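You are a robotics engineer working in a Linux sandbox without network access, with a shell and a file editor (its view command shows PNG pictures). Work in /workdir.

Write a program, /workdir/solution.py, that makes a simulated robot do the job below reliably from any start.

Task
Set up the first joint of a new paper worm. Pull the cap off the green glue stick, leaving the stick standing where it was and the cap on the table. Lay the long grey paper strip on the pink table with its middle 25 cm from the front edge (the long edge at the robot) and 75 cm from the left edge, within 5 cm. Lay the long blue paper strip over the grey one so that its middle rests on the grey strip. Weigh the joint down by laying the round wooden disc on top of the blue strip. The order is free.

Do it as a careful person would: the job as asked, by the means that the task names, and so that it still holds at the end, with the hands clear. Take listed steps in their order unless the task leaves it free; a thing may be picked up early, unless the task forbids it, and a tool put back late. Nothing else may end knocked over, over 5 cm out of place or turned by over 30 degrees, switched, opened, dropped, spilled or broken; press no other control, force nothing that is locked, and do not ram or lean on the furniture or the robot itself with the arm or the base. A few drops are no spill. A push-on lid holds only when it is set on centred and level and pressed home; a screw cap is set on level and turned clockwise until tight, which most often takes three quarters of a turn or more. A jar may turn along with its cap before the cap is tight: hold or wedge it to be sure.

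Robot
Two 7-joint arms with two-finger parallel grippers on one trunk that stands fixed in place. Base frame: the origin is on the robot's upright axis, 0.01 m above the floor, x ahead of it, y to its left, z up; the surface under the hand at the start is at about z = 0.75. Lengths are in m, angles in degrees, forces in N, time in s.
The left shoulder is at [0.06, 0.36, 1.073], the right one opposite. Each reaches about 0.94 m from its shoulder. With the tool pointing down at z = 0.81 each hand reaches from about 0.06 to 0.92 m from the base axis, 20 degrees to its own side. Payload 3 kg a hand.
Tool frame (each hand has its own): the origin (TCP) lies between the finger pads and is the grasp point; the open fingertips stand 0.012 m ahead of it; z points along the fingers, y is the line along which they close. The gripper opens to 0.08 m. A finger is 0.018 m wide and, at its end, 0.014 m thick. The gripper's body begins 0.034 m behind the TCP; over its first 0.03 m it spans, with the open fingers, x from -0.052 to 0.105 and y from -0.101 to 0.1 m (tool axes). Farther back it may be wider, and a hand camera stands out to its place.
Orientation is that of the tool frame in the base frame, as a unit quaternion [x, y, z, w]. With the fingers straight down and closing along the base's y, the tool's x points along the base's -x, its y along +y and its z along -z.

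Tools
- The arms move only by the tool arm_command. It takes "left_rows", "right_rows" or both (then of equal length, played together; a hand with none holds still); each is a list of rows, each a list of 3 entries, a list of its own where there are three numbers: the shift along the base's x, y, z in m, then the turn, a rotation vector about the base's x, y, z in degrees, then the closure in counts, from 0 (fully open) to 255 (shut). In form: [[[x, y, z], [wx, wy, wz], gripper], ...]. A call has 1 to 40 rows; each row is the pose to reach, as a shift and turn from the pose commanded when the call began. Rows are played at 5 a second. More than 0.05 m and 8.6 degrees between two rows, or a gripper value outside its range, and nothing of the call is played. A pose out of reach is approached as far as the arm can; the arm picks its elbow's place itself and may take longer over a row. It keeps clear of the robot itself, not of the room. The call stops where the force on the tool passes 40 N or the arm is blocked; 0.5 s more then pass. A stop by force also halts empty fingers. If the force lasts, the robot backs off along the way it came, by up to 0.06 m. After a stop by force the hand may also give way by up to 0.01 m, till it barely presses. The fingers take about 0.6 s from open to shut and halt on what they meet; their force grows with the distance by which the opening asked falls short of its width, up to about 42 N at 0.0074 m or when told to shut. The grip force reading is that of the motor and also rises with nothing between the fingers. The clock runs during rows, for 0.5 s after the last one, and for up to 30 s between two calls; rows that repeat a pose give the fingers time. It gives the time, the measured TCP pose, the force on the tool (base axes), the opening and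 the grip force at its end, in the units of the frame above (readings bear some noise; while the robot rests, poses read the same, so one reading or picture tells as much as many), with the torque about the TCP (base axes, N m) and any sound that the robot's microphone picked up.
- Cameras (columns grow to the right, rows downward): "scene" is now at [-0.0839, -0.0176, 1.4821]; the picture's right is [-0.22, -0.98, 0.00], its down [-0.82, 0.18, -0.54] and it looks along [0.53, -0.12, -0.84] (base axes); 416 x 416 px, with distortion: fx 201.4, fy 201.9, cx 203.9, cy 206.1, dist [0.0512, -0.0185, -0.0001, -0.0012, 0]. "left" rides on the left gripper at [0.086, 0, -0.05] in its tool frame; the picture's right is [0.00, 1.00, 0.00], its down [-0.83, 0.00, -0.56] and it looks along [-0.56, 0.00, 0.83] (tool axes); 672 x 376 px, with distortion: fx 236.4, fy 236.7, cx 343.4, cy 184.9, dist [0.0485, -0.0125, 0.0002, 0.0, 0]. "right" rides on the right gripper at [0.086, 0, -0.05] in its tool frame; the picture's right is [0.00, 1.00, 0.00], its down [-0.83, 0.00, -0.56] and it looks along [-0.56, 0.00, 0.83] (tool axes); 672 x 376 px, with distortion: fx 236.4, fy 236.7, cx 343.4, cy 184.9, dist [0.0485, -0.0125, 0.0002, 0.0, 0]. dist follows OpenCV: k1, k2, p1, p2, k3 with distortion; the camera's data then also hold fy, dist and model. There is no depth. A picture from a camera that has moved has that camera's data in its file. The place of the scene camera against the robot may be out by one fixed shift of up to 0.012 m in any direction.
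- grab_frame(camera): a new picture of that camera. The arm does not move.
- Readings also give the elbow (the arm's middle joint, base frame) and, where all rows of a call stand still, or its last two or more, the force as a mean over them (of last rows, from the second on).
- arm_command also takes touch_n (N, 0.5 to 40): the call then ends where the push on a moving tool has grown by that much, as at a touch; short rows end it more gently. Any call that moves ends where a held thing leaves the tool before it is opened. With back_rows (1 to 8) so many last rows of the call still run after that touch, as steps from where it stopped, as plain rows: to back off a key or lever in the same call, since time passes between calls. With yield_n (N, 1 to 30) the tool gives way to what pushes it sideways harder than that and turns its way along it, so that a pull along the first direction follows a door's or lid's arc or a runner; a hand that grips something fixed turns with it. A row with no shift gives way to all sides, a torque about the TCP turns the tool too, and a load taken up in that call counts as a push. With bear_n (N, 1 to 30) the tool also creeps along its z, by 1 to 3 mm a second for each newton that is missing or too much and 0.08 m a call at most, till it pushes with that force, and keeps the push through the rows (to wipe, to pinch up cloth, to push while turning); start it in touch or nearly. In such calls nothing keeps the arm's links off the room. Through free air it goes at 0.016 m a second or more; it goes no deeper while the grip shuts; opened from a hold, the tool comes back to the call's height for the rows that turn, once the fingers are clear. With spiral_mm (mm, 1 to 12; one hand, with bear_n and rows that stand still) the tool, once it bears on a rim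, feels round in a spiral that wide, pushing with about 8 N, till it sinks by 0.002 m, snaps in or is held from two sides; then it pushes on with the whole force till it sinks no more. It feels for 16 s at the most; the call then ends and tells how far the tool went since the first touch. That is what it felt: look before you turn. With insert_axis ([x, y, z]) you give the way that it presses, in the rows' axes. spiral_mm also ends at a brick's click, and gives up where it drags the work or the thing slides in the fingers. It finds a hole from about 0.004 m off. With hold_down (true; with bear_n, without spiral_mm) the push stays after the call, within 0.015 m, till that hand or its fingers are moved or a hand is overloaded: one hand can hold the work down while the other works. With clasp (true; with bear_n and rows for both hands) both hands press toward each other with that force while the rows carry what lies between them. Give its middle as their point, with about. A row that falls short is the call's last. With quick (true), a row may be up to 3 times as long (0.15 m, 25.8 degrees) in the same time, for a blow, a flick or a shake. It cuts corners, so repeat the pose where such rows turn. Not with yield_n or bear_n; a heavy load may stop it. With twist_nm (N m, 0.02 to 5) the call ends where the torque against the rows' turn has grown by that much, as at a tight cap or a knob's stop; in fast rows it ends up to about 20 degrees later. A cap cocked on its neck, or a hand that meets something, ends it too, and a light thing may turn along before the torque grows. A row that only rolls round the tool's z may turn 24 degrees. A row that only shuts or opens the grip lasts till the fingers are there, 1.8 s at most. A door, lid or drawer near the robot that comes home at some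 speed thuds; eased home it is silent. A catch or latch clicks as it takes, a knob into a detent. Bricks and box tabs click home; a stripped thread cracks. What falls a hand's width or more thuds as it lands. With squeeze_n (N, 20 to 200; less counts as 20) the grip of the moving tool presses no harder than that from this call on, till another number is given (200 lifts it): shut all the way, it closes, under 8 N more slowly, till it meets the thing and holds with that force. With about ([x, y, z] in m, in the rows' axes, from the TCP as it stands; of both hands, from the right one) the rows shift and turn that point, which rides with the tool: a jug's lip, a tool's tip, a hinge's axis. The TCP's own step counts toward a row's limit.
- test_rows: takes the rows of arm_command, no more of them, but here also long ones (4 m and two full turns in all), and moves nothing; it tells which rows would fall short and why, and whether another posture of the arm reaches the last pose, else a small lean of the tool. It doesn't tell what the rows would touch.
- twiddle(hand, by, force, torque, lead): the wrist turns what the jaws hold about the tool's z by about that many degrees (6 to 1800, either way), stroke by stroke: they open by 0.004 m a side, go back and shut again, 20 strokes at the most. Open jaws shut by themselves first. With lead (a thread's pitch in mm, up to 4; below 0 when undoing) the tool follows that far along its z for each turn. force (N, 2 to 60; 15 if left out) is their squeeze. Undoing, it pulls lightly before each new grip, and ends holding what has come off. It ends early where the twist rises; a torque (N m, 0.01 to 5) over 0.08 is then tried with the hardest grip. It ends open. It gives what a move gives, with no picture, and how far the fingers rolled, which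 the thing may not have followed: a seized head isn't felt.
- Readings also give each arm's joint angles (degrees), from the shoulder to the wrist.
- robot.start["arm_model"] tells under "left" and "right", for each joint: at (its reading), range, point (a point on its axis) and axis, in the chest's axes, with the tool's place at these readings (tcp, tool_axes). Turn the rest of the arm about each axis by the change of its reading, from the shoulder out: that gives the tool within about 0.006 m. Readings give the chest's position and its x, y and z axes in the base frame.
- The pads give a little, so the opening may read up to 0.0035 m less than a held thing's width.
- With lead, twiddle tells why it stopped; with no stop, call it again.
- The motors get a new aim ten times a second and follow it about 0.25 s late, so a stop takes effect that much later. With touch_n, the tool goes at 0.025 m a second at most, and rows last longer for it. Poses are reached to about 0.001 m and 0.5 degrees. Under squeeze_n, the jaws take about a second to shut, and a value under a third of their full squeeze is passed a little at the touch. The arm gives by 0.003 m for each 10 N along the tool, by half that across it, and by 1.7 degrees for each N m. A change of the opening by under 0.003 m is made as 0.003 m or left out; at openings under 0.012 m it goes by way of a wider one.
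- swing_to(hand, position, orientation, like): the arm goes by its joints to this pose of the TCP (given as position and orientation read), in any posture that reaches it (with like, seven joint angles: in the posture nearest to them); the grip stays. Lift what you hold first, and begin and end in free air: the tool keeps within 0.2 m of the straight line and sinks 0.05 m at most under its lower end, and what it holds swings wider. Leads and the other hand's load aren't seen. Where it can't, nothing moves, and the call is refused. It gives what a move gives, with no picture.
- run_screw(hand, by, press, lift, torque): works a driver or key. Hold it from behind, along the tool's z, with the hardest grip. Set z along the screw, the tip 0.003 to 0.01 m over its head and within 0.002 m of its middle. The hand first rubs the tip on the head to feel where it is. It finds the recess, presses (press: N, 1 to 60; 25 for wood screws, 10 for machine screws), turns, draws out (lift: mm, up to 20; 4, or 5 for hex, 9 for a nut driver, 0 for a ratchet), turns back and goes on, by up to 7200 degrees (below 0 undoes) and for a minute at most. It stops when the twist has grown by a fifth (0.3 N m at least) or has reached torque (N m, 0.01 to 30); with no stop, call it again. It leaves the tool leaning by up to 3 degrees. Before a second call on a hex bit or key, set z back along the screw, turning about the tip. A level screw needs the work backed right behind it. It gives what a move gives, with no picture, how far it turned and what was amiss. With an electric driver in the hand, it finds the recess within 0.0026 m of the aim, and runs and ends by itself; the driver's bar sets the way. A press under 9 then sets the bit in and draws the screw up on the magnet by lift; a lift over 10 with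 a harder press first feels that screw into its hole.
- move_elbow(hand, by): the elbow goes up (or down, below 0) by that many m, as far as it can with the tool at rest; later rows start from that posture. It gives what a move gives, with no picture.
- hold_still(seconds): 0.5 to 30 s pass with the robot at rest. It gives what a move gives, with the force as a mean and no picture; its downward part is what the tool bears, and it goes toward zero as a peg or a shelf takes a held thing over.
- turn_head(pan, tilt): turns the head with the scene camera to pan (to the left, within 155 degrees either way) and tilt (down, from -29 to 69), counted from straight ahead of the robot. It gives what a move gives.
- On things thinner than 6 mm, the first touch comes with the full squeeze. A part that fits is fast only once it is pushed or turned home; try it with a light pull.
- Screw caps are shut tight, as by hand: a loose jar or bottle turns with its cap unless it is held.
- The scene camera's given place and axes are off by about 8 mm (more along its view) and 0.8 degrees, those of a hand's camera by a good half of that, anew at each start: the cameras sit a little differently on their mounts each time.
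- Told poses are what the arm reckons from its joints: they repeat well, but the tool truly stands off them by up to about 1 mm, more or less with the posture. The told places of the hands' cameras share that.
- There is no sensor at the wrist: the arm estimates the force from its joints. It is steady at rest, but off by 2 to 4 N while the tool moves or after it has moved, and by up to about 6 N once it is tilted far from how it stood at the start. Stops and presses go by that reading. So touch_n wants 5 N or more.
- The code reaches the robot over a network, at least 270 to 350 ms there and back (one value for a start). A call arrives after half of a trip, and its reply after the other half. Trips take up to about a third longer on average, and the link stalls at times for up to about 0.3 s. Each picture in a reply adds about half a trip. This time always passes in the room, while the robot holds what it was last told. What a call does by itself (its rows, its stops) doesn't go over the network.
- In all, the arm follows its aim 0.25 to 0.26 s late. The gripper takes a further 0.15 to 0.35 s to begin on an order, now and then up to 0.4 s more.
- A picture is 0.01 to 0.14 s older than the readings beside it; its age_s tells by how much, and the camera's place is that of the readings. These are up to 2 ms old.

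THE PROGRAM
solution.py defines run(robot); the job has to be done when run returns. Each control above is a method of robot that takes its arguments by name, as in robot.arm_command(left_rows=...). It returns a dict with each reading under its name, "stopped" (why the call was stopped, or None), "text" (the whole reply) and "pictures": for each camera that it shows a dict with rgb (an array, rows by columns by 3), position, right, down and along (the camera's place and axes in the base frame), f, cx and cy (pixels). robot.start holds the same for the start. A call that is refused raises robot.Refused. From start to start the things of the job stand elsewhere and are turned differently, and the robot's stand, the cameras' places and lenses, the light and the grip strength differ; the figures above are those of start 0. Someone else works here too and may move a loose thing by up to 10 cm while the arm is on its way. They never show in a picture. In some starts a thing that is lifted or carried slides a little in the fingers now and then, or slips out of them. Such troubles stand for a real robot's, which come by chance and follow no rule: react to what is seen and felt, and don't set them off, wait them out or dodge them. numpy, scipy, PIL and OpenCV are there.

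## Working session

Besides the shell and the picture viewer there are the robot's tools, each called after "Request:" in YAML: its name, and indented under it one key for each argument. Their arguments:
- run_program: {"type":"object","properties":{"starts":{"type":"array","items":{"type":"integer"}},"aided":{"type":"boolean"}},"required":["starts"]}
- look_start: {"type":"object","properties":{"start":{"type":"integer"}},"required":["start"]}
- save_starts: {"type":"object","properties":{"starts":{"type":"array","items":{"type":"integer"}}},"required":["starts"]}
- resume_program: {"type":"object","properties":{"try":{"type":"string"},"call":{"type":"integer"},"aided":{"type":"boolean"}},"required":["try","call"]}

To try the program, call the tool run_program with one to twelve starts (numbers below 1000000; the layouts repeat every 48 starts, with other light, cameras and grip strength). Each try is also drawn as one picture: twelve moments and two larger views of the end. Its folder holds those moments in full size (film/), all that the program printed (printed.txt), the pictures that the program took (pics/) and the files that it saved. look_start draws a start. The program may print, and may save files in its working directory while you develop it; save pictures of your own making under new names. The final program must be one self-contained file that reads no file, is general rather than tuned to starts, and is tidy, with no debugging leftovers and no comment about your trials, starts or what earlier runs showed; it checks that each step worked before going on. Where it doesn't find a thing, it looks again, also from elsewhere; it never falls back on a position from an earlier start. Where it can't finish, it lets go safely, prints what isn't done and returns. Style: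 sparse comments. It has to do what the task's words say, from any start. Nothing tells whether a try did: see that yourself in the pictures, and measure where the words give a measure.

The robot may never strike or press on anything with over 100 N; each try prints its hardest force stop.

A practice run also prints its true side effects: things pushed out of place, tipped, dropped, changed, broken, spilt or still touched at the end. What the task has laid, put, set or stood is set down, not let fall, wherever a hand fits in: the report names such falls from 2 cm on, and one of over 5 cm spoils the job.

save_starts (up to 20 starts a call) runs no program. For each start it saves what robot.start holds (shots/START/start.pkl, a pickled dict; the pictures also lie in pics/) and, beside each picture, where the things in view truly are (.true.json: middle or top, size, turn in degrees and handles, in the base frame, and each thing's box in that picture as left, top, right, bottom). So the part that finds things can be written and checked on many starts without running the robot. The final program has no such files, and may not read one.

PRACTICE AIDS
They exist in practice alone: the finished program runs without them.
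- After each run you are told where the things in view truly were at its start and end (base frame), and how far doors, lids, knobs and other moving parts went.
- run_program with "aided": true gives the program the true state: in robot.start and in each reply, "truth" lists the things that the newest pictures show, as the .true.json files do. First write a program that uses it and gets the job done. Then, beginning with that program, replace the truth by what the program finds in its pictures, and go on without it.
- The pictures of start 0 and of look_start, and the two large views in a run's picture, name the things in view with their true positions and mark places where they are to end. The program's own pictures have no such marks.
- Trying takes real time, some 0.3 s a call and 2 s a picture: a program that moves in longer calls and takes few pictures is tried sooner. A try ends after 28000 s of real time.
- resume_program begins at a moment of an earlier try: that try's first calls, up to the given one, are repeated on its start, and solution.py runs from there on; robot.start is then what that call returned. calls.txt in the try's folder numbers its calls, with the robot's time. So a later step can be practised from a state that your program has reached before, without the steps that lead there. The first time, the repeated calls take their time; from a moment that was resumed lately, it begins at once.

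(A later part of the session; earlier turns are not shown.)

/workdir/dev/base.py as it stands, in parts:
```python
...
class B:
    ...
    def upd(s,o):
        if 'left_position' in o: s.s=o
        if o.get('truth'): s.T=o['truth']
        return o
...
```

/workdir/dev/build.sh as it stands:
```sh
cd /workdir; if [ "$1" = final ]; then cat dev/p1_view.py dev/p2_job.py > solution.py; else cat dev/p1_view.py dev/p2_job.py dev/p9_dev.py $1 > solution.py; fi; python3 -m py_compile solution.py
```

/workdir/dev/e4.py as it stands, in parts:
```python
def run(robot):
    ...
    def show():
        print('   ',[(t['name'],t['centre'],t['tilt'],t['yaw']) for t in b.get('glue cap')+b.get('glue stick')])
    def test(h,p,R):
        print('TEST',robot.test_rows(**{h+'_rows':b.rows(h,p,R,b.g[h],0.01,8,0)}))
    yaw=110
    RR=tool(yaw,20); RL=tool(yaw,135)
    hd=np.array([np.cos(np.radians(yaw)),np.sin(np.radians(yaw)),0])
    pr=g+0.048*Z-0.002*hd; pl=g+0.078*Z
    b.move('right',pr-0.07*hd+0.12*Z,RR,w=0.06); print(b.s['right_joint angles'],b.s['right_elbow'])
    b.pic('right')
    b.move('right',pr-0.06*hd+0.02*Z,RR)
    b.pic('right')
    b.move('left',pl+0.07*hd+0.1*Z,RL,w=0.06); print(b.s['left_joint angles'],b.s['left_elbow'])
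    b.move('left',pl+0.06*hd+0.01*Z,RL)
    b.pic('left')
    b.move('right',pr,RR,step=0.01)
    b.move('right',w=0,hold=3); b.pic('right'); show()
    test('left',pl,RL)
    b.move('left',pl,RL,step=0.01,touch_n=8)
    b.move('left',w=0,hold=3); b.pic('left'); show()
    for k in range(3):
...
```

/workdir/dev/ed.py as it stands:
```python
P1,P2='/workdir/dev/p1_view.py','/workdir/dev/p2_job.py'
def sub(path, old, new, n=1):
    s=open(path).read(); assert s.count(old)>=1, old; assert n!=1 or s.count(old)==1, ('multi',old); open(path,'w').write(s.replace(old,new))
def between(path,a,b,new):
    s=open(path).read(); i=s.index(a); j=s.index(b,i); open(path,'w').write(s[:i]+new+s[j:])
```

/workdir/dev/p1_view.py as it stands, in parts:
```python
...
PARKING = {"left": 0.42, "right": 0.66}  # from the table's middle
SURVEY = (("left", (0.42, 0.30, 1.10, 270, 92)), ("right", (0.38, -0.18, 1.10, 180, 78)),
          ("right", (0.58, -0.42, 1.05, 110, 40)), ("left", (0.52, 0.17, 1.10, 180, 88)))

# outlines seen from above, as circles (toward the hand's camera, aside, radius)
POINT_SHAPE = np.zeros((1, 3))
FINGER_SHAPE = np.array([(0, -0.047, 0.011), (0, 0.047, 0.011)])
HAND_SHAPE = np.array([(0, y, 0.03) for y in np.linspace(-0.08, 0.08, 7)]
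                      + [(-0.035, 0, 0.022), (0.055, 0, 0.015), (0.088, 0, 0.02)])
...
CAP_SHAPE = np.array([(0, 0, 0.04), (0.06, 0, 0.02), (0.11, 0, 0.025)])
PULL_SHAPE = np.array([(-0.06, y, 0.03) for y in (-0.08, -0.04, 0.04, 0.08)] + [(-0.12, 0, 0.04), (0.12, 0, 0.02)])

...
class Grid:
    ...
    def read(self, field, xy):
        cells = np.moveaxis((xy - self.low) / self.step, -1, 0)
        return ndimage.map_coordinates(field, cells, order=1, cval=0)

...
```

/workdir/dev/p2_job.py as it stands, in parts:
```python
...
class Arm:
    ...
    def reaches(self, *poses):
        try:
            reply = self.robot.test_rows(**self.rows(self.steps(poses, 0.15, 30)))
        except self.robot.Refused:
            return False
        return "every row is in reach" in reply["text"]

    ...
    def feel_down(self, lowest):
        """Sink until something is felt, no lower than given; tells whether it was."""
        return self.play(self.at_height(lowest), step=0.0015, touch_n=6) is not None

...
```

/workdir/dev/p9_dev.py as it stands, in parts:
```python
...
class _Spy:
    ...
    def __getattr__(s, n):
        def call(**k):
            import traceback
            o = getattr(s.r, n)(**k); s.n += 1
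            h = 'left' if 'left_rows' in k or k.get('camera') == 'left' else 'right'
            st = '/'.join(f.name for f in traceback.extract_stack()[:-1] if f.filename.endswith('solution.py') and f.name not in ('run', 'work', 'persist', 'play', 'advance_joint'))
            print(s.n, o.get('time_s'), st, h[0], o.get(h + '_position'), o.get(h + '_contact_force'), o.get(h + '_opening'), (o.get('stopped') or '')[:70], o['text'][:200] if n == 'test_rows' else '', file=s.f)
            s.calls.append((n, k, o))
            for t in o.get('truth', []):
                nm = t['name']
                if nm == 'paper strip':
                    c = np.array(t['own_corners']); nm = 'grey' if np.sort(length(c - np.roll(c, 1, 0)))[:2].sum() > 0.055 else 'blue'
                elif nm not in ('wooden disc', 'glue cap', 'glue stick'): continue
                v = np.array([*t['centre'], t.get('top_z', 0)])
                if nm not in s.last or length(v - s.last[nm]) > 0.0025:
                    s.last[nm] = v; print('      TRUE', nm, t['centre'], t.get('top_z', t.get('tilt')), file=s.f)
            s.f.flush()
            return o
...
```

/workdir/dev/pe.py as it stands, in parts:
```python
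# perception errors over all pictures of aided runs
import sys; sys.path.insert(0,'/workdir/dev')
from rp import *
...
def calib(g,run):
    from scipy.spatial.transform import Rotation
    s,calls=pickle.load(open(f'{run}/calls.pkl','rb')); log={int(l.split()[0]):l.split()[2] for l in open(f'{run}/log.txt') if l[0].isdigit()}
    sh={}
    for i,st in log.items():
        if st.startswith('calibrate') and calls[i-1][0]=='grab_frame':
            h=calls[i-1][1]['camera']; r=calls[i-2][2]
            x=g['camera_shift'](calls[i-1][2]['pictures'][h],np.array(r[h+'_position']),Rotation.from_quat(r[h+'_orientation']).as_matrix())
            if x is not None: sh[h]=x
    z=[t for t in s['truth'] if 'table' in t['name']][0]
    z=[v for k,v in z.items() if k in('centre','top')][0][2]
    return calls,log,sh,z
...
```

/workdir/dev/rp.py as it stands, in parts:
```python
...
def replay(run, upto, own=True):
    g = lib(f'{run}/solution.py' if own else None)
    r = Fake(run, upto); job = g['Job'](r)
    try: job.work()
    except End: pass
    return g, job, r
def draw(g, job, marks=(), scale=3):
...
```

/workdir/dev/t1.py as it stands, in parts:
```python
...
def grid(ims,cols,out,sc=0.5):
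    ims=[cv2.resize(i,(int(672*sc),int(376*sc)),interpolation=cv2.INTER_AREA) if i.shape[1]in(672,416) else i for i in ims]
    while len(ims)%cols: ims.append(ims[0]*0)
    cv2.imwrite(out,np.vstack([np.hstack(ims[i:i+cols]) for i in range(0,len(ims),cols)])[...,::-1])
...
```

Request:
run_program:
  starts: [7,12,2,11,14,15,16,17]
  aided: true

```text
start 7: the program ran to its end; ended at 229 s after 116 calls; force stops 0; side effects: none; picture: runs/015_start7/film.png
truly, at the start (base frame, m): glue stick middle [0.628, -0.164, 0.799], turned -88.0 degrees; paper strip middle [0.708, 0.292, 0.757], its own corners [[0.855, 0.267, 0.757], [0.569, 0.345, 0.76], [0.562, 0.316, 0.759], [0.848, 0.239, 0.756]], 100% lying open; pink craft table top [0.645, 0.157, 0.756], turned -88.0 degrees; paper strip middle [0.668, 0.012, 0.756], its own corners [[0.756, 0.134, 0.757], [0.563, -0.093, 0.756], [0.581, -0.11, 0.756], [0.775, 0.117, 0.757]], 100% lying open; wooden disc middle [0.312, -0.154, 0.759], turned -131.0 degrees; glue cap middle [0.628, -0.164, 0.83], turned -88.0 degrees; paper circle middle [0.566, -0.246, 0.756], its own corners [[0.546, -0.228, 0.756], [0.548, -0.266, 0.756], [0.586, -0.265, 0.756], [0.584, -0.227, 0.756]], 100% lying open; glue stick knob middle [0.628, -0.164, 0.762], turned to -0.0 degrees (shut 0.0, open 360.0); paper slip middle [0.561, -0.367, 0.756], its own corners [[0.518, -0.319, 0.756], [0.53, -0.423, 0.756], [0.603, -0.415, 0.756], [0.592, -0.31, 0.756]], 100% lying open; mixing dish middle [0.696, -0.361, 0.766], turned -88.0 degrees; paint brush middle [0.761, -0.225, 0.759], turned -6.0 degrees; paint brush middle [0.758, -0.263, 0.759], turned 6.0 degrees; jar cap middle [0.755, -0.055, 0.79], turned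 -88.0 degrees; jar cap middle [0.746, -0.025, 0.79], turned -88.0 degrees; paint jar middle [0.755, -0.055, 0.775], turned -88.0 degrees; paint jar middle [0.746, -0.025, 0.775], turned -88.0 degrees
truly, at the end (base frame, m): glue stick middle [0.628, -0.164, 0.799], turned -88.0 degrees; paper strip middle [0.445, 0.14, 0.756], its own corners [[0.583, 0.085, 0.757], [0.321, 0.222, 0.758], [0.308, 0.195, 0.758], [0.57, 0.059, 0.757]], 100% lying open; pink craft table top [0.645, 0.157, 0.756], turned -88.0 degrees; paper strip middle [0.444, 0.143, 0.756], its own corners [[0.502, 0.281, 0.757], [0.365, 0.016, 0.756], [0.388, 0.004, 0.756], [0.524, 0.269, 0.757]], 100% lying open; wooden disc middle [0.443, 0.142, 0.759], turned -120.0 degrees; paper slip middle [0.561, -0.367, 0.756], its own corners [[0.518, -0.319, 0.756], [0.53, -0.423, 0.756], [0.603, -0.415, 0.756], [0.592, -0.31, 0.756]], 100% lying open; mixing dish middle [0.696, -0.361, 0.766], turned -88.0 degrees; paper circle middle [0.566, -0.246, 0.756], its own corners [[0.546, -0.228, 0.756], [0.548, -0.266, 0.756], [0.586, -0.265, 0.756], [0.584, -0.227, 0.756]], 100% lying open; glue middle [0.628, -0.164, 0.802], slid to -0.0 (shut 0.0, open 0.004); googly eye middle [0.822, -0.375, 0.761], turned 52.0 degrees; paint brush middle [0.758, -0.263, 0.759], turned 6.0 degrees; googly eye middle [0.828, -0.412, 0.761], turned 122.0 degrees; glue stick knob middle [0.628, -0.164, 0.762], turned to 0.0 degrees (shut 0.0, open 360.0); small tray middle [0.837, -0.386, 0.763], turned -88.0 degrees; paint brush middle [0.761, -0.225, 0.759], turned -6.0 degrees; googly eye middle [0.853, -0.387, 0.761], turned -18.0 degrees
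truly, parts that move: glue stick knob turns from 0 (shut) to 360 (open) degrees: -0 at the start, -0 to -0 on the way, 0 at the end; peg's sprung half turns from 0 (shut) to 14 (open) degrees: -0 at the start, -0 to -0 on the way, -0 at the end; peg's sprung half turns from 0 (shut) to 14 (open) degrees: -0 at the start, -0 to -0 on the way, -0 at the end; peg's sprung half turns from 0 (shut) to 14 (open) degrees: -0 at the start, -0 to -0 on the way, -0 at the end; stapler head turns from 4 (shut) to 0 (open) degrees: 4 at the start, 4 to 4 on the way, 4 at the end; glue slides from 0 (shut) to 4 (open) mm: -0 at the start, -0 to -0 on the way, -0 at the end
done

start 12: the program ran to its end; ended at 247 s after 117 calls; force stops 1, the hardest at 40 N; side effects: none; picture: runs/015_start12/film.png
truly, at the start (base frame, m): glue stick middle [0.708, -0.182, 0.804], turned -84.0 degrees; paper strip middle [0.757, 0.278, 0.762], its own corners [[0.904, 0.265, 0.762], [0.614, 0.322, 0.765], [0.609, 0.293, 0.764], [0.9, 0.236, 0.762]], 100% lying open; pink craft table top [0.704, 0.14, 0.761], turned -84.0 degrees; paper strip middle [0.737, -0.003, 0.761], its own corners [[0.815, 0.124, 0.762], [0.638, -0.115, 0.762], [0.658, -0.131, 0.762], [0.835, 0.109, 0.762]], 100% lying open; wooden disc middle [0.52, -0.327, 0.764], turned -132.0 degrees; glue cap middle [0.708, -0.182, 0.835], turned -84.0 degrees; paper circle middle [0.652, -0.268, 0.761], its own corners [[0.631, -0.251, 0.761], [0.636, -0.289, 0.761], [0.673, -0.285, 0.761], [0.669, -0.247, 0.761]], 100% lying open; paper slip middle [0.656, -0.389, 0.761], its own corners [[0.61, -0.343, 0.761], [0.628, -0.447, 0.761], [0.701, -0.434, 0.761], [0.683, -0.33, 0.761]], 100%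 lying open; glue stick knob middle [0.708, -0.182, 0.767], turned to -0.0 degrees (shut 0.0, open 360.0); mixing dish middle [0.79, -0.374, 0.772], turned -84.0 degrees; paint brush middle [0.846, -0.233, 0.765], turned -2.0 degrees; paint brush middle [0.845, -0.271, 0.765], turned 10.0 degrees; jar cap middle [0.816, -0.035, 0.795], turned -84.0 degrees; jar cap middle [0.839, -0.008, 0.795], turned -84.0 degrees; jar cap middle [0.828, -0.064, 0.795], turned -84.0 degrees; paint jar middle [0.816, -0.035, 0.78], turned -84.0 degrees
truly, at the end (base frame, m): glue stick middle [0.708, -0.181, 0.804], turned -84.0 degrees; paper strip middle [0.502, 0.111, 0.761], its own corners [[0.639, 0.052, 0.762], [0.38, 0.196, 0.763], [0.367, 0.17, 0.763], [0.625, 0.026, 0.762]], 100% lying open; pink craft table top [0.704, 0.14, 0.761], turned -84.0 degrees; paper strip middle [0.505, 0.111, 0.761], its own corners [[0.566, 0.248, 0.762], [0.423, -0.013, 0.762], [0.444, -0.026, 0.762], [0.588, 0.235, 0.762]], 100% lying open; wooden disc middle [0.503, 0.11, 0.764], turned -140.0 degrees; paper slip middle [0.656, -0.389, 0.761], its own corners [[0.61, -0.343, 0.761], [0.628, -0.447, 0.761], [0.701, -0.434, 0.761], [0.683, -0.33, 0.761]], 100% lying open; paper circle middle [0.652, -0.268, 0.761], its own corners [[0.631, -0.251, 0.761], [0.636, -0.289, 0.761], [0.673, -0.285, 0.761], [0.669, -0.247, 0.761]], 100% lying open; mixing dish middle [0.79, -0.374, 0.772], turned -84.0 degrees; glue middle [0.708, -0.181, 0.807], slid to 0.0 (shut 0.0, open 0.004); glue stick knob middle [0.708, -0.181, 0.767], turned to 0.0 degrees (shut 0.0, open 360.0); paint brush middle [0.845, -0.271, 0.765], turned 10.0 degrees; glue cap middle [0.684, -0.102, 0.772], turned -88.0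 degrees; paint brush middle [0.846, -0.233, 0.765], turned -2.0 degrees; googly eye middle [0.917, -0.378, 0.766], turned 56.0 degrees; googly eye middle [0.925, -0.415, 0.766], turned 126.0 degrees
truly, parts that move: glue stick knob turns from 0 (shut) to 360 (open) degrees: -0 at the start, -0 to -0 on the way, 0 at the end; peg's sprung half turns from 0 (shut) to 14 (open) degrees: -0 at the start, -0 to -0 on the way, -0 at the end; peg's sprung half turns from 0 (shut) to 14 (open) degrees: -0 at the start, -0 to -0 on the way, -0 at the end; peg's sprung half turns from 0 (shut) to 14 (open) degrees: -0 at the start, -0 to -0 on the way, -0 at the end; glue slides from 0 (shut) to 4 (open) mm: -0 at the start, -0 to -0 on the way, 0 at the end
done

start 2: the program ran to its end; ended at 249 s after 128 calls; force stops 0; side effects: none; picture: runs/015_start2/film.png
truly, at the start (base frame, m): glue stick middle [0.687, -0.185, 0.802], turned -85.0 degrees; paper strip middle [0.742, 0.275, 0.76], its own corners [[0.89, 0.259, 0.76], [0.601, 0.321, 0.763], [0.595, 0.291, 0.762], [0.884, 0.23, 0.76]], 100% lying open; pink craft table top [0.687, 0.137, 0.759], turned -85.0 degrees; paper strip middle [0.718, -0.006, 0.759], its own corners [[0.799, 0.12, 0.76], [0.618, -0.117, 0.76], [0.638, -0.133, 0.76], [0.818, 0.104, 0.76]], 100% lying open; wooden disc middle [0.318, -0.334, 0.762], turned 54.0 degrees; glue cap middle [0.687, -0.185, 0.833], turned -85.0 degrees; paper circle middle [0.63, -0.27, 0.759], its own corners [[0.609, -0.253, 0.759], [0.613, -0.291, 0.759], [0.651, -0.287, 0.759], [0.647, -0.25, 0.759]], 100% lying open; paper slip middle [0.631, -0.391, 0.759], its own corners [[0.586, -0.345, 0.759], [0.603, -0.448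, 0.759], [0.676, -0.436, 0.759], [0.659, -0.333, 0.759]], 100% lying open; glue stick knob middle [0.687, -0.185, 0.765], turned to -0.0 degrees (shut 0.0, open 360.0); mixing dish middle [0.766, -0.378, 0.77], turned -85.0 degrees; jar cap middle [0.821, -0.013, 0.793], turned -85.0 degrees; jar cap middle [0.797, -0.04, 0.793], turned -85.0 degrees; paint jar middle [0.821, -0.013, 0.778], turned -85.0 degrees; jar cap middle [0.849, -0.023, 0.793], turned -85.0 degrees; jar cap middle [0.828, -0.044, 0.793], turned -85.0 degrees; paint jar middle [0.797, -0.04, 0.778], turned -85.0 degrees
truly, at the end (base frame, m): glue stick middle [0.687, -0.185, 0.802], turned -85.0 degrees; paper strip middle [0.485, 0.115, 0.759], its own corners [[0.621, 0.054, 0.76], [0.365, 0.202, 0.761], [0.351, 0.176, 0.761], [0.607, 0.029, 0.76]], 100% lying open; pink craft table top [0.687, 0.137, 0.759], turned -85.0 degrees; paper strip middle [0.487, 0.116, 0.759], its own corners [[0.55, 0.252, 0.76], [0.403, -0.007, 0.759], [0.425, -0.02, 0.76], [0.571, 0.24, 0.76]], 100% lying open; wooden disc middle [0.485, 0.118, 0.762], turned 139.0 degrees; paper slip middle [0.631, -0.391, 0.759], its own corners [[0.586, -0.345, 0.759], [0.603, -0.448, 0.759], [0.676, -0.436, 0.759], [0.659, -0.333, 0.759]], 100% lying open; paper circle middle [0.63, -0.27, 0.759], its own corners [[0.609, -0.253, 0.759], [0.613, -0.291, 0.759], [0.651, -0.287, 0.759], [0.647, -0.25, 0.759]], 100% lying open; mixing dish middle [0.766, -0.378, 0.77], turned -85.0 degrees; glue middle [0.687, -0.185, 0.805], slid to -0.0 (shut 0.0, open 0.004)
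truly, parts that move: glue stick knob turns from 0 (shut) to 360 (open) degrees: -0 at the start, -0 to -0 on the way, 0 at the end; peg's sprung half turns from 0 (shut) to 14 (open) degrees: -0 at the start, -0 to -0 on the way, -0 at the end; peg's sprung half turns from 0 (shut) to 14 (open) degrees: -0 at the start, -0 to -0 on the way, -0 at the end; peg's sprung half turns from 0 (shut) to 14 (open) degrees: -0 at the start, -0 to -0 on the way, -0 at the end; stapler head turns from 4 (shut) to 0 (open) degrees: 4 at the start, 4 to 4 on the way, 4 at the end; glue slides from 0 (shut) to 4 (open) mm: -0 at the start, -0 to -0 on the way, -0 at the end
done

start 11: the program ran to its end; ended at 280 s after 144 calls; force stops 0; side effects: none; picture: runs/015_start11/film.png
truly, at the start (base frame, m): glue stick middle [0.623, -0.26, 0.809], turned -96.0 degrees; paper strip middle [0.766, 0.18, 0.767], its own corners [[0.908, 0.136, 0.767], [0.636, 0.253, 0.77], [0.625, 0.225, 0.769], [0.897, 0.108, 0.767]], 100% lying open; pink craft table top [0.686, 0.055, 0.766], turned -96.0 degrees; paper strip middle [0.688, -0.091, 0.767], its own corners [[0.792, 0.017, 0.767], [0.569, -0.18, 0.767], [0.585, -0.2, 0.767], [0.808, -0.002, 0.767]], 100% lying open; wooden disc middle [0.372, -0.083, 0.769], turned 21.0 degrees; glue cap middle [0.623, -0.26, 0.84], turned -96.0 degrees; paper slip middle [0.529, -0.451, 0.766], its own corners [[0.493, -0.398, 0.766], [0.49, -0.503, 0.766], [0.564, -0.505, 0.766], [0.567, -0.4, 0.766]], 100% lying open; paper circle middle [0.551, -0.333, 0.766], its own corners [[0.534, -0.312, 0.766], [0.53, -0.35, 0.766], [0.568, -0.354, 0.766], [0.571, -0.316, 0.766]], 100% lying open; mixing dish middle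 [0.663, -0.465, 0.777], turned -96.0 degrees; glue stick knob middle [0.623, -0.26, 0.772], turned to -0.0 degrees (shut 0.0, open 360.0); paint brush middle [0.738, -0.376, 0.77], turned -2.0 degrees; paint brush middle [0.747, -0.339, 0.77], turned -14.0 degrees; googly eye middle [0.786, -0.496, 0.771], turned 44.0 degrees; googly eye middle [0.787, -0.534, 0.771], turned 114.0 degrees; small tray middle [0.799, -0.509, 0.773], turned -96.0 degrees; googly eye middle [0.816, -0.483, 0.771], turned -96.0 degrees
truly, at the end (base frame, m): glue stick middle [0.622, -0.26, 0.809], turned -96.0 degrees; paper strip middle [0.491, 0.074, 0.766], its own corners [[0.613, -0.011, 0.767], [0.389, 0.183, 0.768], [0.371, 0.16, 0.768], [0.594, -0.034, 0.767]], 100% lying open; pink craft table top [0.686, 0.055, 0.766], turned -96.0 degrees; paper strip middle [0.489, 0.075, 0.766], its own corners [[0.579, 0.195, 0.767], [0.382, -0.028, 0.767], [0.4, -0.046, 0.767], [0.597, 0.178, 0.767]], 100% lying open; wooden disc middle [0.49, 0.076, 0.77], turned 5.0 degrees; glue middle [0.622, -0.26, 0.812], slid to -0.0 (shut 0.0, open 0.004); paper slip middle [0.529, -0.451, 0.766], its own corners [[0.493, -0.398, 0.766], [0.49, -0.503, 0.766], [0.564, -0.505, 0.766], [0.567, -0.4, 0.766]], 100% lying open; mixing dish middle [0.663, -0.465, 0.777], turned -96.0 degrees; paper circle middle [0.551, -0.333, 0.766], its own corners [[0.534, -0.312, 0.766], [0.53, -0.35, 0.766], [0.568, -0.354, 0.766], [0.571, -0.316, 0.766]], 100% lying open; glue stick knob middle [0.622, -0.26, 0.772], turned to 0.0 degrees (shut 0.0, open 360.0); paint brush middle [0.738, -0.376, 0.77], turned -2.0 degrees; paint brush middle [0.747, -0.339, 0.77], turned -14.0 degrees; googly eye middle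 [0.786, -0.496, 0.771], turned 44.0 degrees; glue cap middle [0.601, -0.18, 0.777], turned -95.0 degrees; googly eye middle [0.787, -0.534, 0.771], turned 114.0 degrees; small tray middle [0.799, -0.509, 0.773], turned -96.0 degrees
truly, parts that move: glue stick knob turns from 0 (shut) to 360 (open) degrees: -0 at the start, -0 to -0 on the way, 0 at the end; peg's sprung half turns from 0 (shut) to 14 (open) degrees: -0 at the start, -0 to -0 on the way, -0 at the end; peg's sprung half turns from 0 (shut) to 14 (open) degrees: -0 at the start, -0 to -0 on the way, -0 at the end; peg's sprung half turns from 0 (shut) to 14 (open) degrees: -0 at the start, -0 to -0 on the way, -0 at the end; stapler head turns from 4 (shut) to 0 (open) degrees: 4 at the start, 4 to 4 on the way, 4 at the end; staple magazine turns from 0 (shut) to 7 (open) degrees: 7 at the start, 7 to 7 on the way, 7 at the end; glue slides from 0 (shut) to 4 (open) mm: -0 at the start, -0 to -0 on the way, -0 at the end
trouble: the disc is not between the fingers
done

start 14: the program ran to its end; ended at 260 s after 138 calls; force stops 0; side effects: none; picture: runs/015_start14/film.png
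truly, at the start (base frame, m): glue stick middle [0.703, -0.182, 0.811], turned -83.0 degrees; paper strip middle [0.749, 0.278, 0.769], its own corners [[0.897, 0.265, 0.769], [0.606, 0.322, 0.772], [0.602, 0.292, 0.771], [0.892, 0.237, 0.769]], 100% lying open; pink craft table top [0.697, 0.139, 0.768], turned -83.0 degrees; paper strip middle [0.73, -0.003, 0.769], its own corners [[0.809, 0.125, 0.769], [0.633, -0.116, 0.769], [0.653, -0.132, 0.769], [0.829, 0.109, 0.769]], 100% lying open; wooden disc middle [0.54, -0.086, 0.771], turned -50.0 degrees; glue cap middle [0.703, -0.182, 0.842], turned -83.0 degrees; paper circle middle [0.648, -0.269, 0.768], its own corners [[0.627, -0.252, 0.768], [0.631, -0.29, 0.768], [0.669, -0.286, 0.768], [0.665, -0.248, 0.768]], 100% lying open; paper slip middle [0.652, -0.389, 0.768], its own corners [[0.606, -0.344, 0.768], [0.625, -0.448, 0.768], [0.697, -0.434, 0.768], [0.678, -0.331, 0.768]], 100% lying open; glue stick knob middle [0.703, -0.182, 0.774], turned to -0.0 degrees (shut 0.0, open 360.0); mixing dish middle [0.786, -0.374, 0.779], turned -83.0 degrees; pen cap middle [0.533, 0.478, 0.774], turned -165.0 degrees; peg's sprung half middle [0.625, 0.518, 0.779], turned to -0.0 degrees (shut 0.0, open 14.0); paint brush middle [0.841, -0.233, 0.772], turned -1.0 degrees; paint brush middle [0.84, -0.271, 0.772], turned 11.0 degrees; clothes peg middle [0.622, 0.523, 0.772], turned -63.0 degrees; jar cap middle [0.822, -0.064, 0.802], turned -83.0 degrees
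truly, at the end (base frame, m): glue stick middle [0.704, -0.181, 0.811], turned -83.0 degrees; paper strip middle [0.495, 0.113, 0.768], its own corners [[0.632, 0.055, 0.769], [0.373, 0.199, 0.77], [0.36, 0.172, 0.77], [0.618, 0.029, 0.769]], 100% lying open; pink craft table top [0.697, 0.139, 0.768], turned -83.0 degrees; paper strip middle [0.497, 0.113, 0.768], its own corners [[0.561, 0.248, 0.769], [0.413, -0.01, 0.769], [0.435, -0.024, 0.769], [0.582, 0.236, 0.769]], 100% lying open; wooden disc middle [0.498, 0.118, 0.772], turned -83.0 degrees; paper slip middle [0.652, -0.389, 0.768], its own corners [[0.606, -0.344, 0.768], [0.625, -0.448, 0.768], [0.697, -0.434, 0.768], [0.678, -0.331, 0.768]], 100% lying open; paper circle middle [0.648, -0.269, 0.768], its own corners [[0.627, -0.252, 0.768], [0.631, -0.29, 0.768], [0.669, -0.286, 0.768], [0.665, -0.248, 0.768]], 100% lying open; mixing dish middle [0.786, -0.374, 0.779], turned -83.0 degrees; glue middle [0.704, -0.181, 0.814], slid to 0.0 (shut 0.0, open 0.004)
truly, parts that move: glue stick knob turns from 0 (shut) to 360 (open) degrees: -0 at the start, -0 to -0 on the way, 0 at the end; peg's sprung half turns from 0 (shut) to 14 (open) degrees: -0 at the start, -0 to -0 on the way, -0 at the end; peg's sprung half turns from 0 (shut) to 14 (open) degrees: -0 at the start, -0 to -0 on the way, -0 at the end; peg's sprung half turns from 0 (shut) to 14 (open) degrees: -0 at the start, -0 to -0 on the way, -0 at the end; stapler head turns from 4 (shut) to 0 (open) degrees: 4 at the start, 4 to 4 on the way, 4 at the end; glue slides from 0 (shut) to 4 (open) mm: 0 at the start, 0 to 0 on the way, 0 at the end
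the disc slipped out
done

start 15: the program ran to its end; ended at 292 s after 148 calls; force stops 0; side effects: none; picture: runs/015_start15/film.png
truly, at the start (base frame, m): glue stick middle [0.673, -0.198, 0.812], turned -89.0 degrees; paper strip middle [0.765, 0.255, 0.77], its own corners [[0.911, 0.227, 0.77], [0.628, 0.312, 0.773], [0.62, 0.284, 0.772], [0.903, 0.199, 0.769]], 100% lying open; pink craft table top [0.699, 0.122, 0.769], turned -89.0 degrees; paper strip middle [0.718, -0.023, 0.769], its own corners [[0.809, 0.096, 0.77], [0.61, -0.125, 0.769], [0.628, -0.143, 0.769], [0.827, 0.079, 0.77]], 100% lying open; wooden disc middle [0.476, -0.261, 0.772], turned -131.0 degrees; glue cap middle [0.673, -0.198, 0.843], turned -89.0 degrees; paper circle middle [0.609, -0.279, 0.769], its own corners [[0.59, -0.26, 0.769], [0.59, -0.298, 0.769], [0.628, -0.298, 0.769], [0.628, -0.26, 0.769]], 100% lying open; glue stick knob middle [0.673, -0.198, 0.775], turned to -0.0 degrees (shut 0.0, open 360.0); paper slip middle [0.601, -0.399, 0.769], its own corners [[0.559, -0.35, 0.769], [0.568, -0.455, 0.769], [0.642, -0.448, 0.769], [0.633, -0.344, 0.769]], 100% lying open; jar cap middle [0.82, -0.038, 0.803], turned -89.0 degrees; jar cap middle [0.794, -0.063, 0.803], turned -89.0 degrees; mixing dish middle [0.736, -0.397, 0.779], turned -89.0 degrees; paint jar middle [0.82, -0.038, 0.788], turned -89.0 degrees; paint jar middle [0.794, -0.063, 0.788], turned -89.0 degrees; jar cap middle [0.803, -0.092, 0.803], turned -89.0 degrees; jar cap middle [0.824, -0.07, 0.803], turned -89.0 degrees
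truly, at the end (base frame, m): glue stick middle [0.673, -0.198, 0.812], turned -89.0 degrees; paper strip middle [0.496, 0.118, 0.769], its own corners [[0.627, 0.048, 0.77], [0.383, 0.215, 0.771], [0.367, 0.19, 0.771], [0.611, 0.023, 0.77]], 100% lying open; pink craft table top [0.699, 0.122, 0.769], turned -89.0 degrees; paper strip middle [0.498, 0.118, 0.769], its own corners [[0.571, 0.249, 0.77], [0.404, 0.002, 0.769], [0.425, -0.013, 0.769], [0.592, 0.234, 0.77]], 100% lying open; wooden disc middle [0.495, 0.118, 0.772], turned -161.0 degrees; paper slip middle [0.601, -0.399, 0.769], its own corners [[0.559, -0.35, 0.769], [0.568, -0.455, 0.769], [0.642, -0.448, 0.769], [0.633, -0.344, 0.769]], 100% lying open; mixing dish middle [0.736, -0.397, 0.779], turned -89.0 degrees; paper circle middle [0.609, -0.279, 0.769], its own corners [[0.59, -0.26, 0.769], [0.59, -0.298, 0.769], [0.628, -0.298, 0.769], [0.628, -0.26, 0.769]], 100% lying open; glue middle [0.673, -0.198, 0.815], slid to -0.0 (shut 0.0, open 0.004); glue stick knob middle [0.673, -0.198, 0.775], turned to 0.0 degrees (shut 0.0, open 360.0)
truly, parts that move: glue stick knob turns from 0 (shut) to 360 (open) degrees: -0 at the start, -0 to -0 on the way, 0 at the end; peg's sprung half turns from 0 (shut) to 14 (open) degrees: -0 at the start, -0 to -0 on the way, -0 at the end; peg's sprung half turns from 0 (shut) to 14 (open) degrees: -0 at the start, -0 to -0 on the way, -0 at the end; peg's sprung half turns from 0 (shut) to 14 (open) degrees: -0 at the start, -0 to -0 on the way, -0 at the end; stapler head turns from 4 (shut) to 0 (open) degrees: 4 at the start, 4 to 4 on the way, 4 at the end; glue slides from 0 (shut) to 4 (open) mm: -0 at the start, -0 to -0 on the way, -0 at the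 end
trouble: the disc is not between the fingers
done

start 16: the program ran to its end; ended at 308 s after 160 calls; force stops 0; side effects: none; picture: runs/015_start16/film.png
truly, at the start (base frame, m): glue stick middle [0.671, -0.274, 0.812], turned -86.0 degrees; paper strip middle [0.735, 0.184, 0.77], its own corners [[0.882, 0.165, 0.77], [0.594, 0.233, 0.773], [0.588, 0.204, 0.772], [0.876, 0.137, 0.77]], 100% lying open; pink craft table top [0.677, 0.047, 0.769], turned -86.0 degrees; paper strip middle [0.705, -0.096, 0.769], its own corners [[0.788, 0.028, 0.77], [0.603, -0.205, 0.77], [0.623, -0.222, 0.77], [0.808, 0.012, 0.77]], 100% lying open; wooden disc middle [0.492, 0.003, 0.772], turned -104.0 degrees; glue cap middle [0.671, -0.274, 0.843], turned -86.0 degrees; jar cap middle [0.808, -0.105, 0.803], turned -86.0 degrees; jar cap middle [0.784, -0.131, 0.803], turned -86.0 degrees; paint jar middle [0.808, -0.105, 0.788], turned -86.0 degrees; paper circle middle [0.612, -0.359, 0.769], its own corners [[0.592, -0.341, 0.769], [0.595, -0.379, 0.769], [0.633, -0.376, 0.769], [0.63, -0.338, 0.769]], 100% lying open; jar cap middle [0.836, -0.115, 0.803], turned -86.0 degrees; paint jar middle [0.784, -0.131, 0.788], turned -86.0 degrees; pen cap middle [0.527, 0.392, 0.775], turned -167.0 degrees; peg's sprung half middle [0.621, 0.428, 0.78], turned to -0.0 degrees (shut 0.0, open 14.0); jar cap middle [0.814, -0.137, 0.803], turned -86.0 degrees; glue stick knob middle [0.671, -0.274, 0.775], turned to -0.0 degrees (shut 0.0, open 360.0)
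truly, at the end (base frame, m): glue stick middle [0.671, -0.274, 0.812], turned -86.0 degrees; paper strip middle [0.476, 0.029, 0.769], its own corners [[0.61, -0.034, 0.77], [0.357, 0.119, 0.771], [0.342, 0.093, 0.771], [0.595, -0.06, 0.77]], 100% lying open; pink craft table top [0.677, 0.047, 0.769], turned -86.0 degrees; paper strip middle [0.476, 0.032, 0.769], its own corners [[0.542, 0.167, 0.77], [0.388, -0.088, 0.77], [0.41, -0.102, 0.77], [0.563, 0.153, 0.77]], 100% lying open; wooden disc middle [0.473, 0.032, 0.772], turned -106.0 degrees; paper slip middle [0.611, -0.479, 0.769], its own corners [[0.567, -0.432, 0.769], [0.582, -0.536, 0.769], [0.656, -0.526, 0.769], [0.64, -0.422, 0.769]], 100% lying open; paper circle middle [0.612, -0.359, 0.769], its own corners [[0.592, -0.341, 0.769], [0.595, -0.379, 0.769], [0.633, -0.376, 0.769], [0.63, -0.338, 0.769]], 100% lying open; glue middle [0.671, -0.274, 0.815], slid to 0.0 (shut 0.0, open 0.004); mixing dish middle [0.746, -0.469, 0.78], turned -86.0 degrees; glue stick knob middle [0.671, -0.274, 0.775], turned to 0.0 degrees (shut 0.0, open 360.0); glue cap middle [0.651, -0.202, 0.78], turned -90.0 degrees; paint brush middle [0.804, -0.368, 0.773], turned 8.0 degrees; paint brush middle [0.807, -0.33, 0.773], turned -4.0 degrees; pen cap middle [0.527, 0.392, 0.775], turned -167.0 degrees; googly eye middle [0.873, -0.477, 0.774], turned 54.0 degrees; jar cap middle [0.794, -0.16, 0.803], turned -86.0 degrees
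truly, parts that move: peg's sprung half turns from 0 (shut) to 14 (open) degrees: -0 at the start, -0 to -0 on the way, -0 at the end; glue stick knob turns from 0 (shut) to 360 (open) degrees: -0 at the start, -0 to -0 on the way, 0 at the end; peg's sprung half turns from 0 (shut) to 14 (open) degrees: -0 at the start, -0 to -0 on the way, -0 at the end; peg's sprung half turns from 0 (shut) to 14 (open) degrees: -0 at the start, -0 to -0 on the way, -0 at the end; stapler head turns from 4 (shut) to 0 (open) degrees: 4 at the start, 4 to 4 on the way, 4 at the end; glue slides from 0 (shut) to 4 (open) mm: 0 at the start, 0 to 0 on the way, 0 at the end
trouble: the glue stick is not within reach of both hands
trouble: the glue stick is not within reach of both hands
done

start 17: the program ran to its end; ended at 251 s after 130 calls; force stops 0; side effects: none; picture: runs/015_start17/film.png
truly, at the start (base frame, m): glue stick middle [0.617, -0.256, 0.795], turned -93.0 degrees; paper strip middle [0.738, 0.191, 0.753], its own corners [[0.881, 0.154, 0.753], [0.604, 0.257, 0.756], [0.595, 0.229, 0.755], [0.872, 0.126, 0.753]], 100% lying open; pink craft table top [0.663, 0.062, 0.752], turned -93.0 degrees; paper strip middle [0.673, -0.084, 0.753], its own corners [[0.771, 0.029, 0.753], [0.558, -0.179, 0.753], [0.575, -0.198, 0.753], [0.788, 0.011, 0.753]], 100% lying open; wooden disc middle [0.328, -0.254, 0.755], turned 9.0 degrees; glue cap middle [0.617, -0.256, 0.826], turned -93.0 degrees; paper circle middle [0.548, -0.332, 0.752], its own corners [[0.53, -0.312, 0.752], [0.528, -0.35, 0.752], [0.566, -0.352, 0.752], [0.568, -0.314, 0.752]], 100% lying open; glue stick knob middle [0.617, -0.256, 0.758], turned to -0.0 degrees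 (shut 0.0, open 360.0); paper slip middle [0.532, -0.452, 0.752], its own corners [[0.494, -0.4, 0.752], [0.496, -0.505, 0.752], [0.57, -0.503, 0.752], [0.568, -0.398, 0.752]], 100% lying open; pen cap middle [0.558, 0.424, 0.758], turned -174.0 degrees; mixing dish middle [0.667, -0.458, 0.763], turned -93.0 degrees; peg's sprung half middle [0.655, 0.447, 0.763], turned to -0.0 degrees (shut 0.0, open 14.0); clothes peg middle [0.653, 0.453, 0.757], turned -73.0 degrees; paint brush middle [0.737, -0.366, 0.756], turned 1.0 degrees; paint brush middle [0.744, -0.328, 0.756], turned -11.0 degrees; felt pen middle [0.552, 0.477, 0.758], turned -174.0 degrees
truly, at the end (base frame, m): glue stick middle [0.616, -0.256, 0.795], turned -93.0 degrees; paper strip middle [0.466, 0.067, 0.753], its own corners [[0.591, -0.013, 0.753], [0.359, 0.171, 0.754], [0.341, 0.147, 0.754], [0.573, -0.037, 0.753]], 100% lying open; pink craft table top [0.663, 0.062, 0.752], turned -93.0 degrees; paper strip middle [0.468, 0.067, 0.753], its own corners [[0.551, 0.192, 0.753], [0.366, -0.041, 0.753], [0.386, -0.058, 0.753], [0.57, 0.176, 0.753]], 100% lying open; wooden disc middle [0.467, 0.064, 0.756], turned 54.0 degrees; glue middle [0.616, -0.256, 0.798], slid to -0.0 (shut 0.0, open 0.004); paper slip middle [0.532, -0.452, 0.752], its own corners [[0.494, -0.4, 0.752], [0.496, -0.505, 0.752], [0.57, -0.503, 0.752], [0.568, -0.398, 0.752]], 100% lying open; mixing dish middle [0.667, -0.458, 0.763], turned -93.0 degrees; paper circle middle [0.548, -0.332, 0.752], its own corners [[0.53, -0.312, 0.752], [0.528, -0.35, 0.752], [0.566, -0.352, 0.752], [0.568, -0.314, 0.752]], 100% lying open; glue stick knob middle [0.616, -0.256, 0.758], turned to 0.0 degrees (shut 0.0, open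 360.0); paint brush middle [0.737, -0.366, 0.756], turned 1.0 degrees; paint brush middle [0.744, -0.328, 0.756], turned -11.0 degrees; googly eye middle [0.791, -0.483, 0.757], turned 47.0 degrees; glue cap middle [0.589, -0.177, 0.764], turned -93.0 degrees; googly eye middle [0.794, -0.521, 0.757], turned 117.0 degrees; small tray middle [0.805, -0.496, 0.759], turned -93.0 degrees
truly, parts that move: glue stick knob turns from 0 (shut) to 360 (open) degrees: -0 at the start, -0 to -0 on the way, 0 at the end; peg's sprung half turns from 0 (shut) to 14 (open) degrees: -0 at the start, -0 to -0 on the way, -0 at the end; peg's sprung half turns from 0 (shut) to 14 (open) degrees: -0 at the start, -0 to -0 on the way, -0 at the end; peg's sprung half turns from 0 (shut) to 14 (open) degrees: -0 at the start, -0 to -0 on the way, -0 at the end; glue slides from 0 (shut) to 4 (open) mm: -0 at the start, -0 to -0 on the way, -0 at the end
the disc slipped out
done
```

```bash
cd /workdir && python3 - <<'E'
import sys; sys.path.insert(0,'/workdir/dev')
from ed import *
import pickle
s,c=pickle.load(open('runs/012_start0/calls.pkl','rb'))
print(len(c[61][1]['left_rows']), c[59][2]['time_s'], c[61][2]['time_s'], c[61][2]['left_position'], c[59][2]['left_position'], c[61][1]['left_rows'][-1], c[61][1]['left_rows'][9])
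sub('/workdir/dev/pe.py',"""            x=g['camera_shift'](calls[i-1][2]['pictures'][h],np""","""            pic=calls[i-1][2]['pictures'][h]; pic={**pic,'rgb':np.maximum(pic['rgb'],last.get(h,pic)['rgb'])}; last[h]=calls[i-1][2]['pictures'][h]
            x=g['camera_shift'](pic,np""")
sub('/workdir/dev/pe.py',"    sh={}\n","    sh={}; last={}\n")
s,c=pickle.load(open('runs/015_start16/calls.pkl','rb'))
for i,(n,k,o) in enumerate(c):
    if n=='test_rows':
        if c[i-1][0]!='test_rows': print('joints',c[i-1][2].get('left_joint angles'),c[i-1][2].get('right_joint angles'))
        print(i+1,list(k)[0][0],len(list(k.values())[0]),o['text'][:330].replace('\n',' ')) if 'every row' not in o['text'] else print(i+1,list(k)[0][0],'ok')
E
grep -B2 -A2 'passed its limit' runs/015_start12/log.txt | cut -c1-170
```

```text
12 128.9 132.3 [0.3886, -0.1572, 0.9098] [0.4997, 0.1907, 0.9995] [[-0.1354250006188139, -0.42469390249062416, -0.10999999999999999], [0.0, 0.0, -43.80411504979234], 0] [[-0.11285416718234492, -0.3539115854088535, -0.09166666666666667], [0.0, 0.0, -36.50342920816026], 0]
joints [-32.7, -50.6, 13.6, 163.8, 11.2, 66.5, -28.6] [-14.2, -31.9, -28.9, 149.6, -17.7, 60.4, -30.8]
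128 r ok
129 l ok
9 19.7 calibrate/go l [0.4214, 0.3102, 0.7998] [0.7, 0.1, -0.7] 0.0801  
10 None calibrate/snapshot l None None None  
11 25.2 calibrate/feel_table/feel_down l [0.4224, 0.3099, 0.7738] [0.7, -0.7, -1.6] 0.0801 stopped in row 20 (left hand): the force on the tool passed its limit  
12 26.8 calibrate/feel_table/feel_down l [0.4223, 0.3095, 0.7738] [0.9, -0.5, -1.4] 0.0801 stopped in row 3 (left hand): the force on the tool changed by as much 
13 None calibrate/snapshot l None None None  
```

```bash
cd /workdir && grep -n -B3 ">> trouble" runs/015_start16/log.txt | cut -c1-120; python3 - <<'E'
import sys; sys.path.insert(0,'/workdir/dev')
from rp import *
g,job,r=replay('runs/015_start16',95)
t=job.table; print(t.stick)
for yaw in (110,100,120,90,130,80,140,70):
    xy=g['placed'](g['PULL_SHAPE'],(*t.stick,yaw)); print(yaw,(t.grid.read(t.high,xy)-g['PULL_SHAPE'][:,2]).round(3))
xy=g['placed'](g['PULL_SHAPE'],(*t.stick,110))
im=draw(g,job,[(p,r,(0,0,255)) for p,r in zip(xy,g['PULL_SHAPE'][:,2])],2)
cv2.imwrite('v/a.png',im)
E
```

```text
114-97 179.1 carry/look/stand_back l [0.4032, 0.0962, 1.0187] [1.0, -1.4, 1.3] 0.0798  
115-98 None carry/look/view/snapshot l None None None  
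116-99 182.6 uncap/park/go l [0.3294, 0.45, 1.0489] [2.2, -1.7, -0.4] 0.0798  
117:  >> trouble: the glue stick is not within reach of both hands
--
125-107 None survey/tour/snapshot l None None None  
126-108 202.0 uncap/park/go l [0.3289, 0.4502, 1.0483] [1.5, -1.4, 0.4] 0.0798  
127-109 205.0 uncap/park/go r [0.3302, -0.629, 1.0489] [1.5, -0.9, 1.4] 0.0798  
128:  >> trouble: the glue stick is not within reach of both hands
[ 0.674 -0.274]
110 [ 0.044  0.017  0.031  0.035 -0.034  0.09 ]
100 [ 0.027  0.006  0.032  0.048 -0.015  0.091]
120 [ 0.061  0.03   0.019  0.027 -0.04   0.089]
90 [ 0.01  -0.002  0.031  0.059  0.005  0.082]
130 [ 0.062  0.032  0.008  0.027 -0.022  0.089]
80 [-0.007 -0.003  0.031  0.059  0.     0.062]
140 [ 0.053  0.034  0.     0.015 -0.003  0.089]
70 [-0.022  0.002  0.031  0.06  -0.004  0.043]
```

View /workdir/v/a.png

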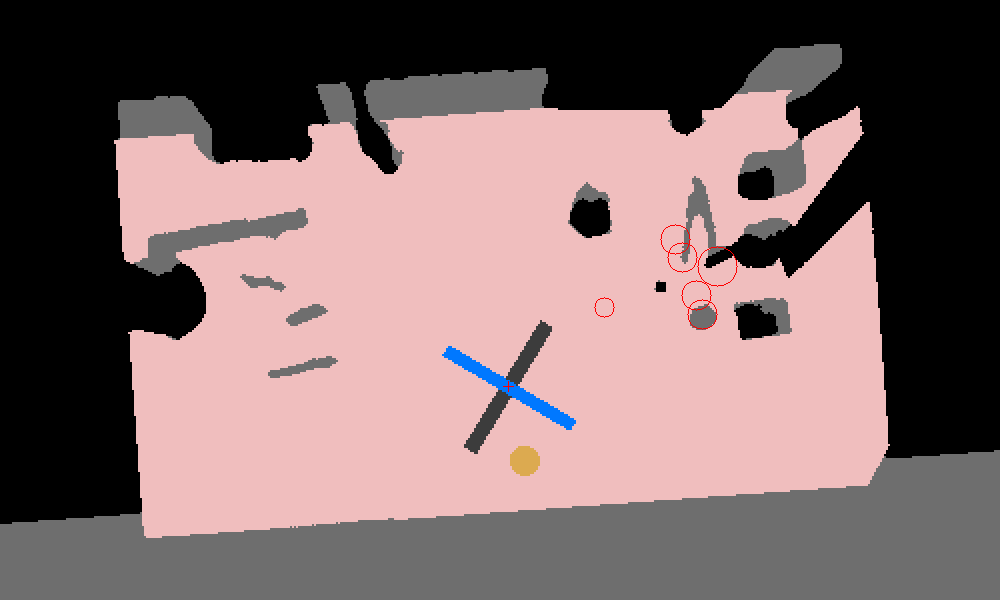

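```bash
cd /workdir && python3 - <<'E'
import sys; sys.path.insert(0,'/workdir/dev')
from ed import *
between(P1,'SURVEY = (','# outlines seen','''SURVEY = (("left", (0.42, 0.30, 1.10, 270, 92)),
          ("right", (0.58, -0.34, 1.07, 180, 88)),
          ("right", (0.38, -0.18, 1.10, 180, 78)),
          ("right", (0.58, -0.42, 1.05, 110, 40)),
          ("left", (0.52, 0.17, 1.10, 180, 88)))

''')
sub(P2,'step=0.0015, touch_n=6','step=0.001, touch_n=6')
sub(P2,'the glue stick is not within reach of both hands','no way for both hands to the glue stick')
E
grep -v snapshot runs/015_start14/log.txt | cut -c1-130 | grep -B12 -A26 'slipped out'
```

```text
81 154.4 carry/hover/park/go l [0.3295, 0.5334, 1.0484] [-0.4, -1.2, 0.3] 0.0796  
82 157.8 carry/hover/go r [0.4914, -0.1582, 0.9079] [-1.7, -0.7, 0.3] 0.0796  
84 160.3 carry/pick/go r [0.4912, -0.1584, 0.794] [-0.2, -0.2, -1.0] 0.0796  
86 161.8 carry/pick/go r [0.4924, -0.1569, 0.7888] [0.5, 1.2, -0.3] 0.0796  
87 164.3 carry/pick/feel_down r [0.4929, -0.1576, 0.7804] [-0.4, 0.4, 1.5] 0.0796 stopped in row 8 (right hand): the force on the 
88 165.3 carry/pick/go r [0.4929, -0.1574, 0.7815] [-0.1, 0.7, 0.3] 0.0796  
89 167.5 carry/pick/grip r [0.4928, -0.1575, 0.7814] [-0.1, 0.7, 0.4] 0.0579  
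90 168.9 carry/go r [0.4931, -0.1572, 0.7937] [-0.1, 0.2, -2.2] 0.0579  
      TRUE wooden disc [0.494, -0.158, 0.783] 0
91 172.7 carry/go r [0.4981, 0.1155, 0.7936] [1.4, -1.1, 0.7] 0.048  
      TRUE wooden disc [0.498, 0.119, 0.772] 0
93 173.8 carry/centre_on_joint/go r [0.498, 0.1155, 0.7936] [1.3, -0.8, 0.4] 0.0 stopped in row 1 (right hand): the held thing lef
  >> the disc slipped out
94 175.2 carry/rise r [0.498, 0.1154, 0.8062] [-0.2, 0.6, -2.2] 0.0  
95 176.8 carry/rise/go r [0.4978, 0.1154, 0.9083] [0.9, 0.2, -1.7] 0.0792  
97 181.9 uncap/park/go r [0.3294, -0.5454, 1.0479] [-0.8, 0.1, -0.8] 0.0792  
98 None uncap/plan_pull/reaches r None None None  every row is in reach
99 None uncap/plan_pull/reaches l None None None  every row is in reach
100 187.1 uncap/go r [0.7267, -0.236, 0.9159] [-2.6, -0.6, -0.3] 0.0603  
102 189.2 uncap/go r [0.7194, -0.2234, 0.836] [-1.4, -1.1, 0.1] 0.0603  
104 192.1 uncap/go r [0.7038, -0.1815, 0.8166] [-0.7, -1.0, -0.1] 0.0603  
106 195.2 uncap/grip r [0.7037, -0.1815, 0.8164] [-0.9, -1.1, 0.0] 0.0209  
107 200.2 uncap/go l [0.6889, -0.1425, 0.8454] [0.2, -0.6, -0.3] 0.0596  
108 202.2 uncap/go l [0.703, -0.1803, 0.8451] [-0.3, 0.8, 0.4] 0.0596  
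109 204.4 uncap/pull/grip l [0.7029, -0.1804, 0.8451] [-0.3, 1.0, 0.0] 0.0233  
110 208.4 uncap/pull l [0.7029, -0.1804, 0.8749] [0.2, 0.5, -0.6] 0.0233  
      TRUE glue cap [0.704, -0.182, 0.872] 0
112 210.9 uncap/set_cap_down/go l [0.6851, -0.1103, 0.794] [0.2, -0.9, -1.0] 0.0235  
      TRUE glue cap [0.685, -0.111, 0.791] 13
113 212.9 uncap/set_cap_down/feel_down l [0.6858, -0.1104, 0.7866] [1.5, -0.6, 0.0] 0.0235  
      TRUE glue cap [0.686, -0.111, 0.783] 13
114 214.5 uncap/set_cap_down/grip l [0.6856, -0.1104, 0.7864] [1.5, -0.6, 0.1] 0.0306  
      TRUE glue cap [0.685, -0.107, 0.779] 0
115 216.1 uncap/set_cap_down/grip l [0.6856, -0.1104, 0.7864] [1.6, -0.6, 0.2] 0.0495  
116 217.5 uncap/set_cap_down/rise l [0.6853, -0.1105, 0.7986] [1.6, -0.1, -1.4] 0.0495  
117 219.1 uncap/set_cap_down/rise/go l [0.6856, -0.1102, 0.9074] [-0.2, 0.3, -0.8] 0.0801  
118 220.8 uncap/release_stick/feel_down r [0.704, -0.1813, 0.8164] [-1.2, -0.8, 0.8] 0.0209 stopped in row 4 (right hand): the for
119 222.4 uncap/release_stick/grip r [0.704, -0.1813, 0.8163] [-1.3, -0.6, 0.1] 0.0297  
120 224.0 uncap/release_stick/grip r [0.704, -0.1813, 0.8164] [-1.2, -0.6, 0.0] 0.0598  
```

```bash
cd /workdir && sh dev/build.sh
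```

```text
(no output)
```

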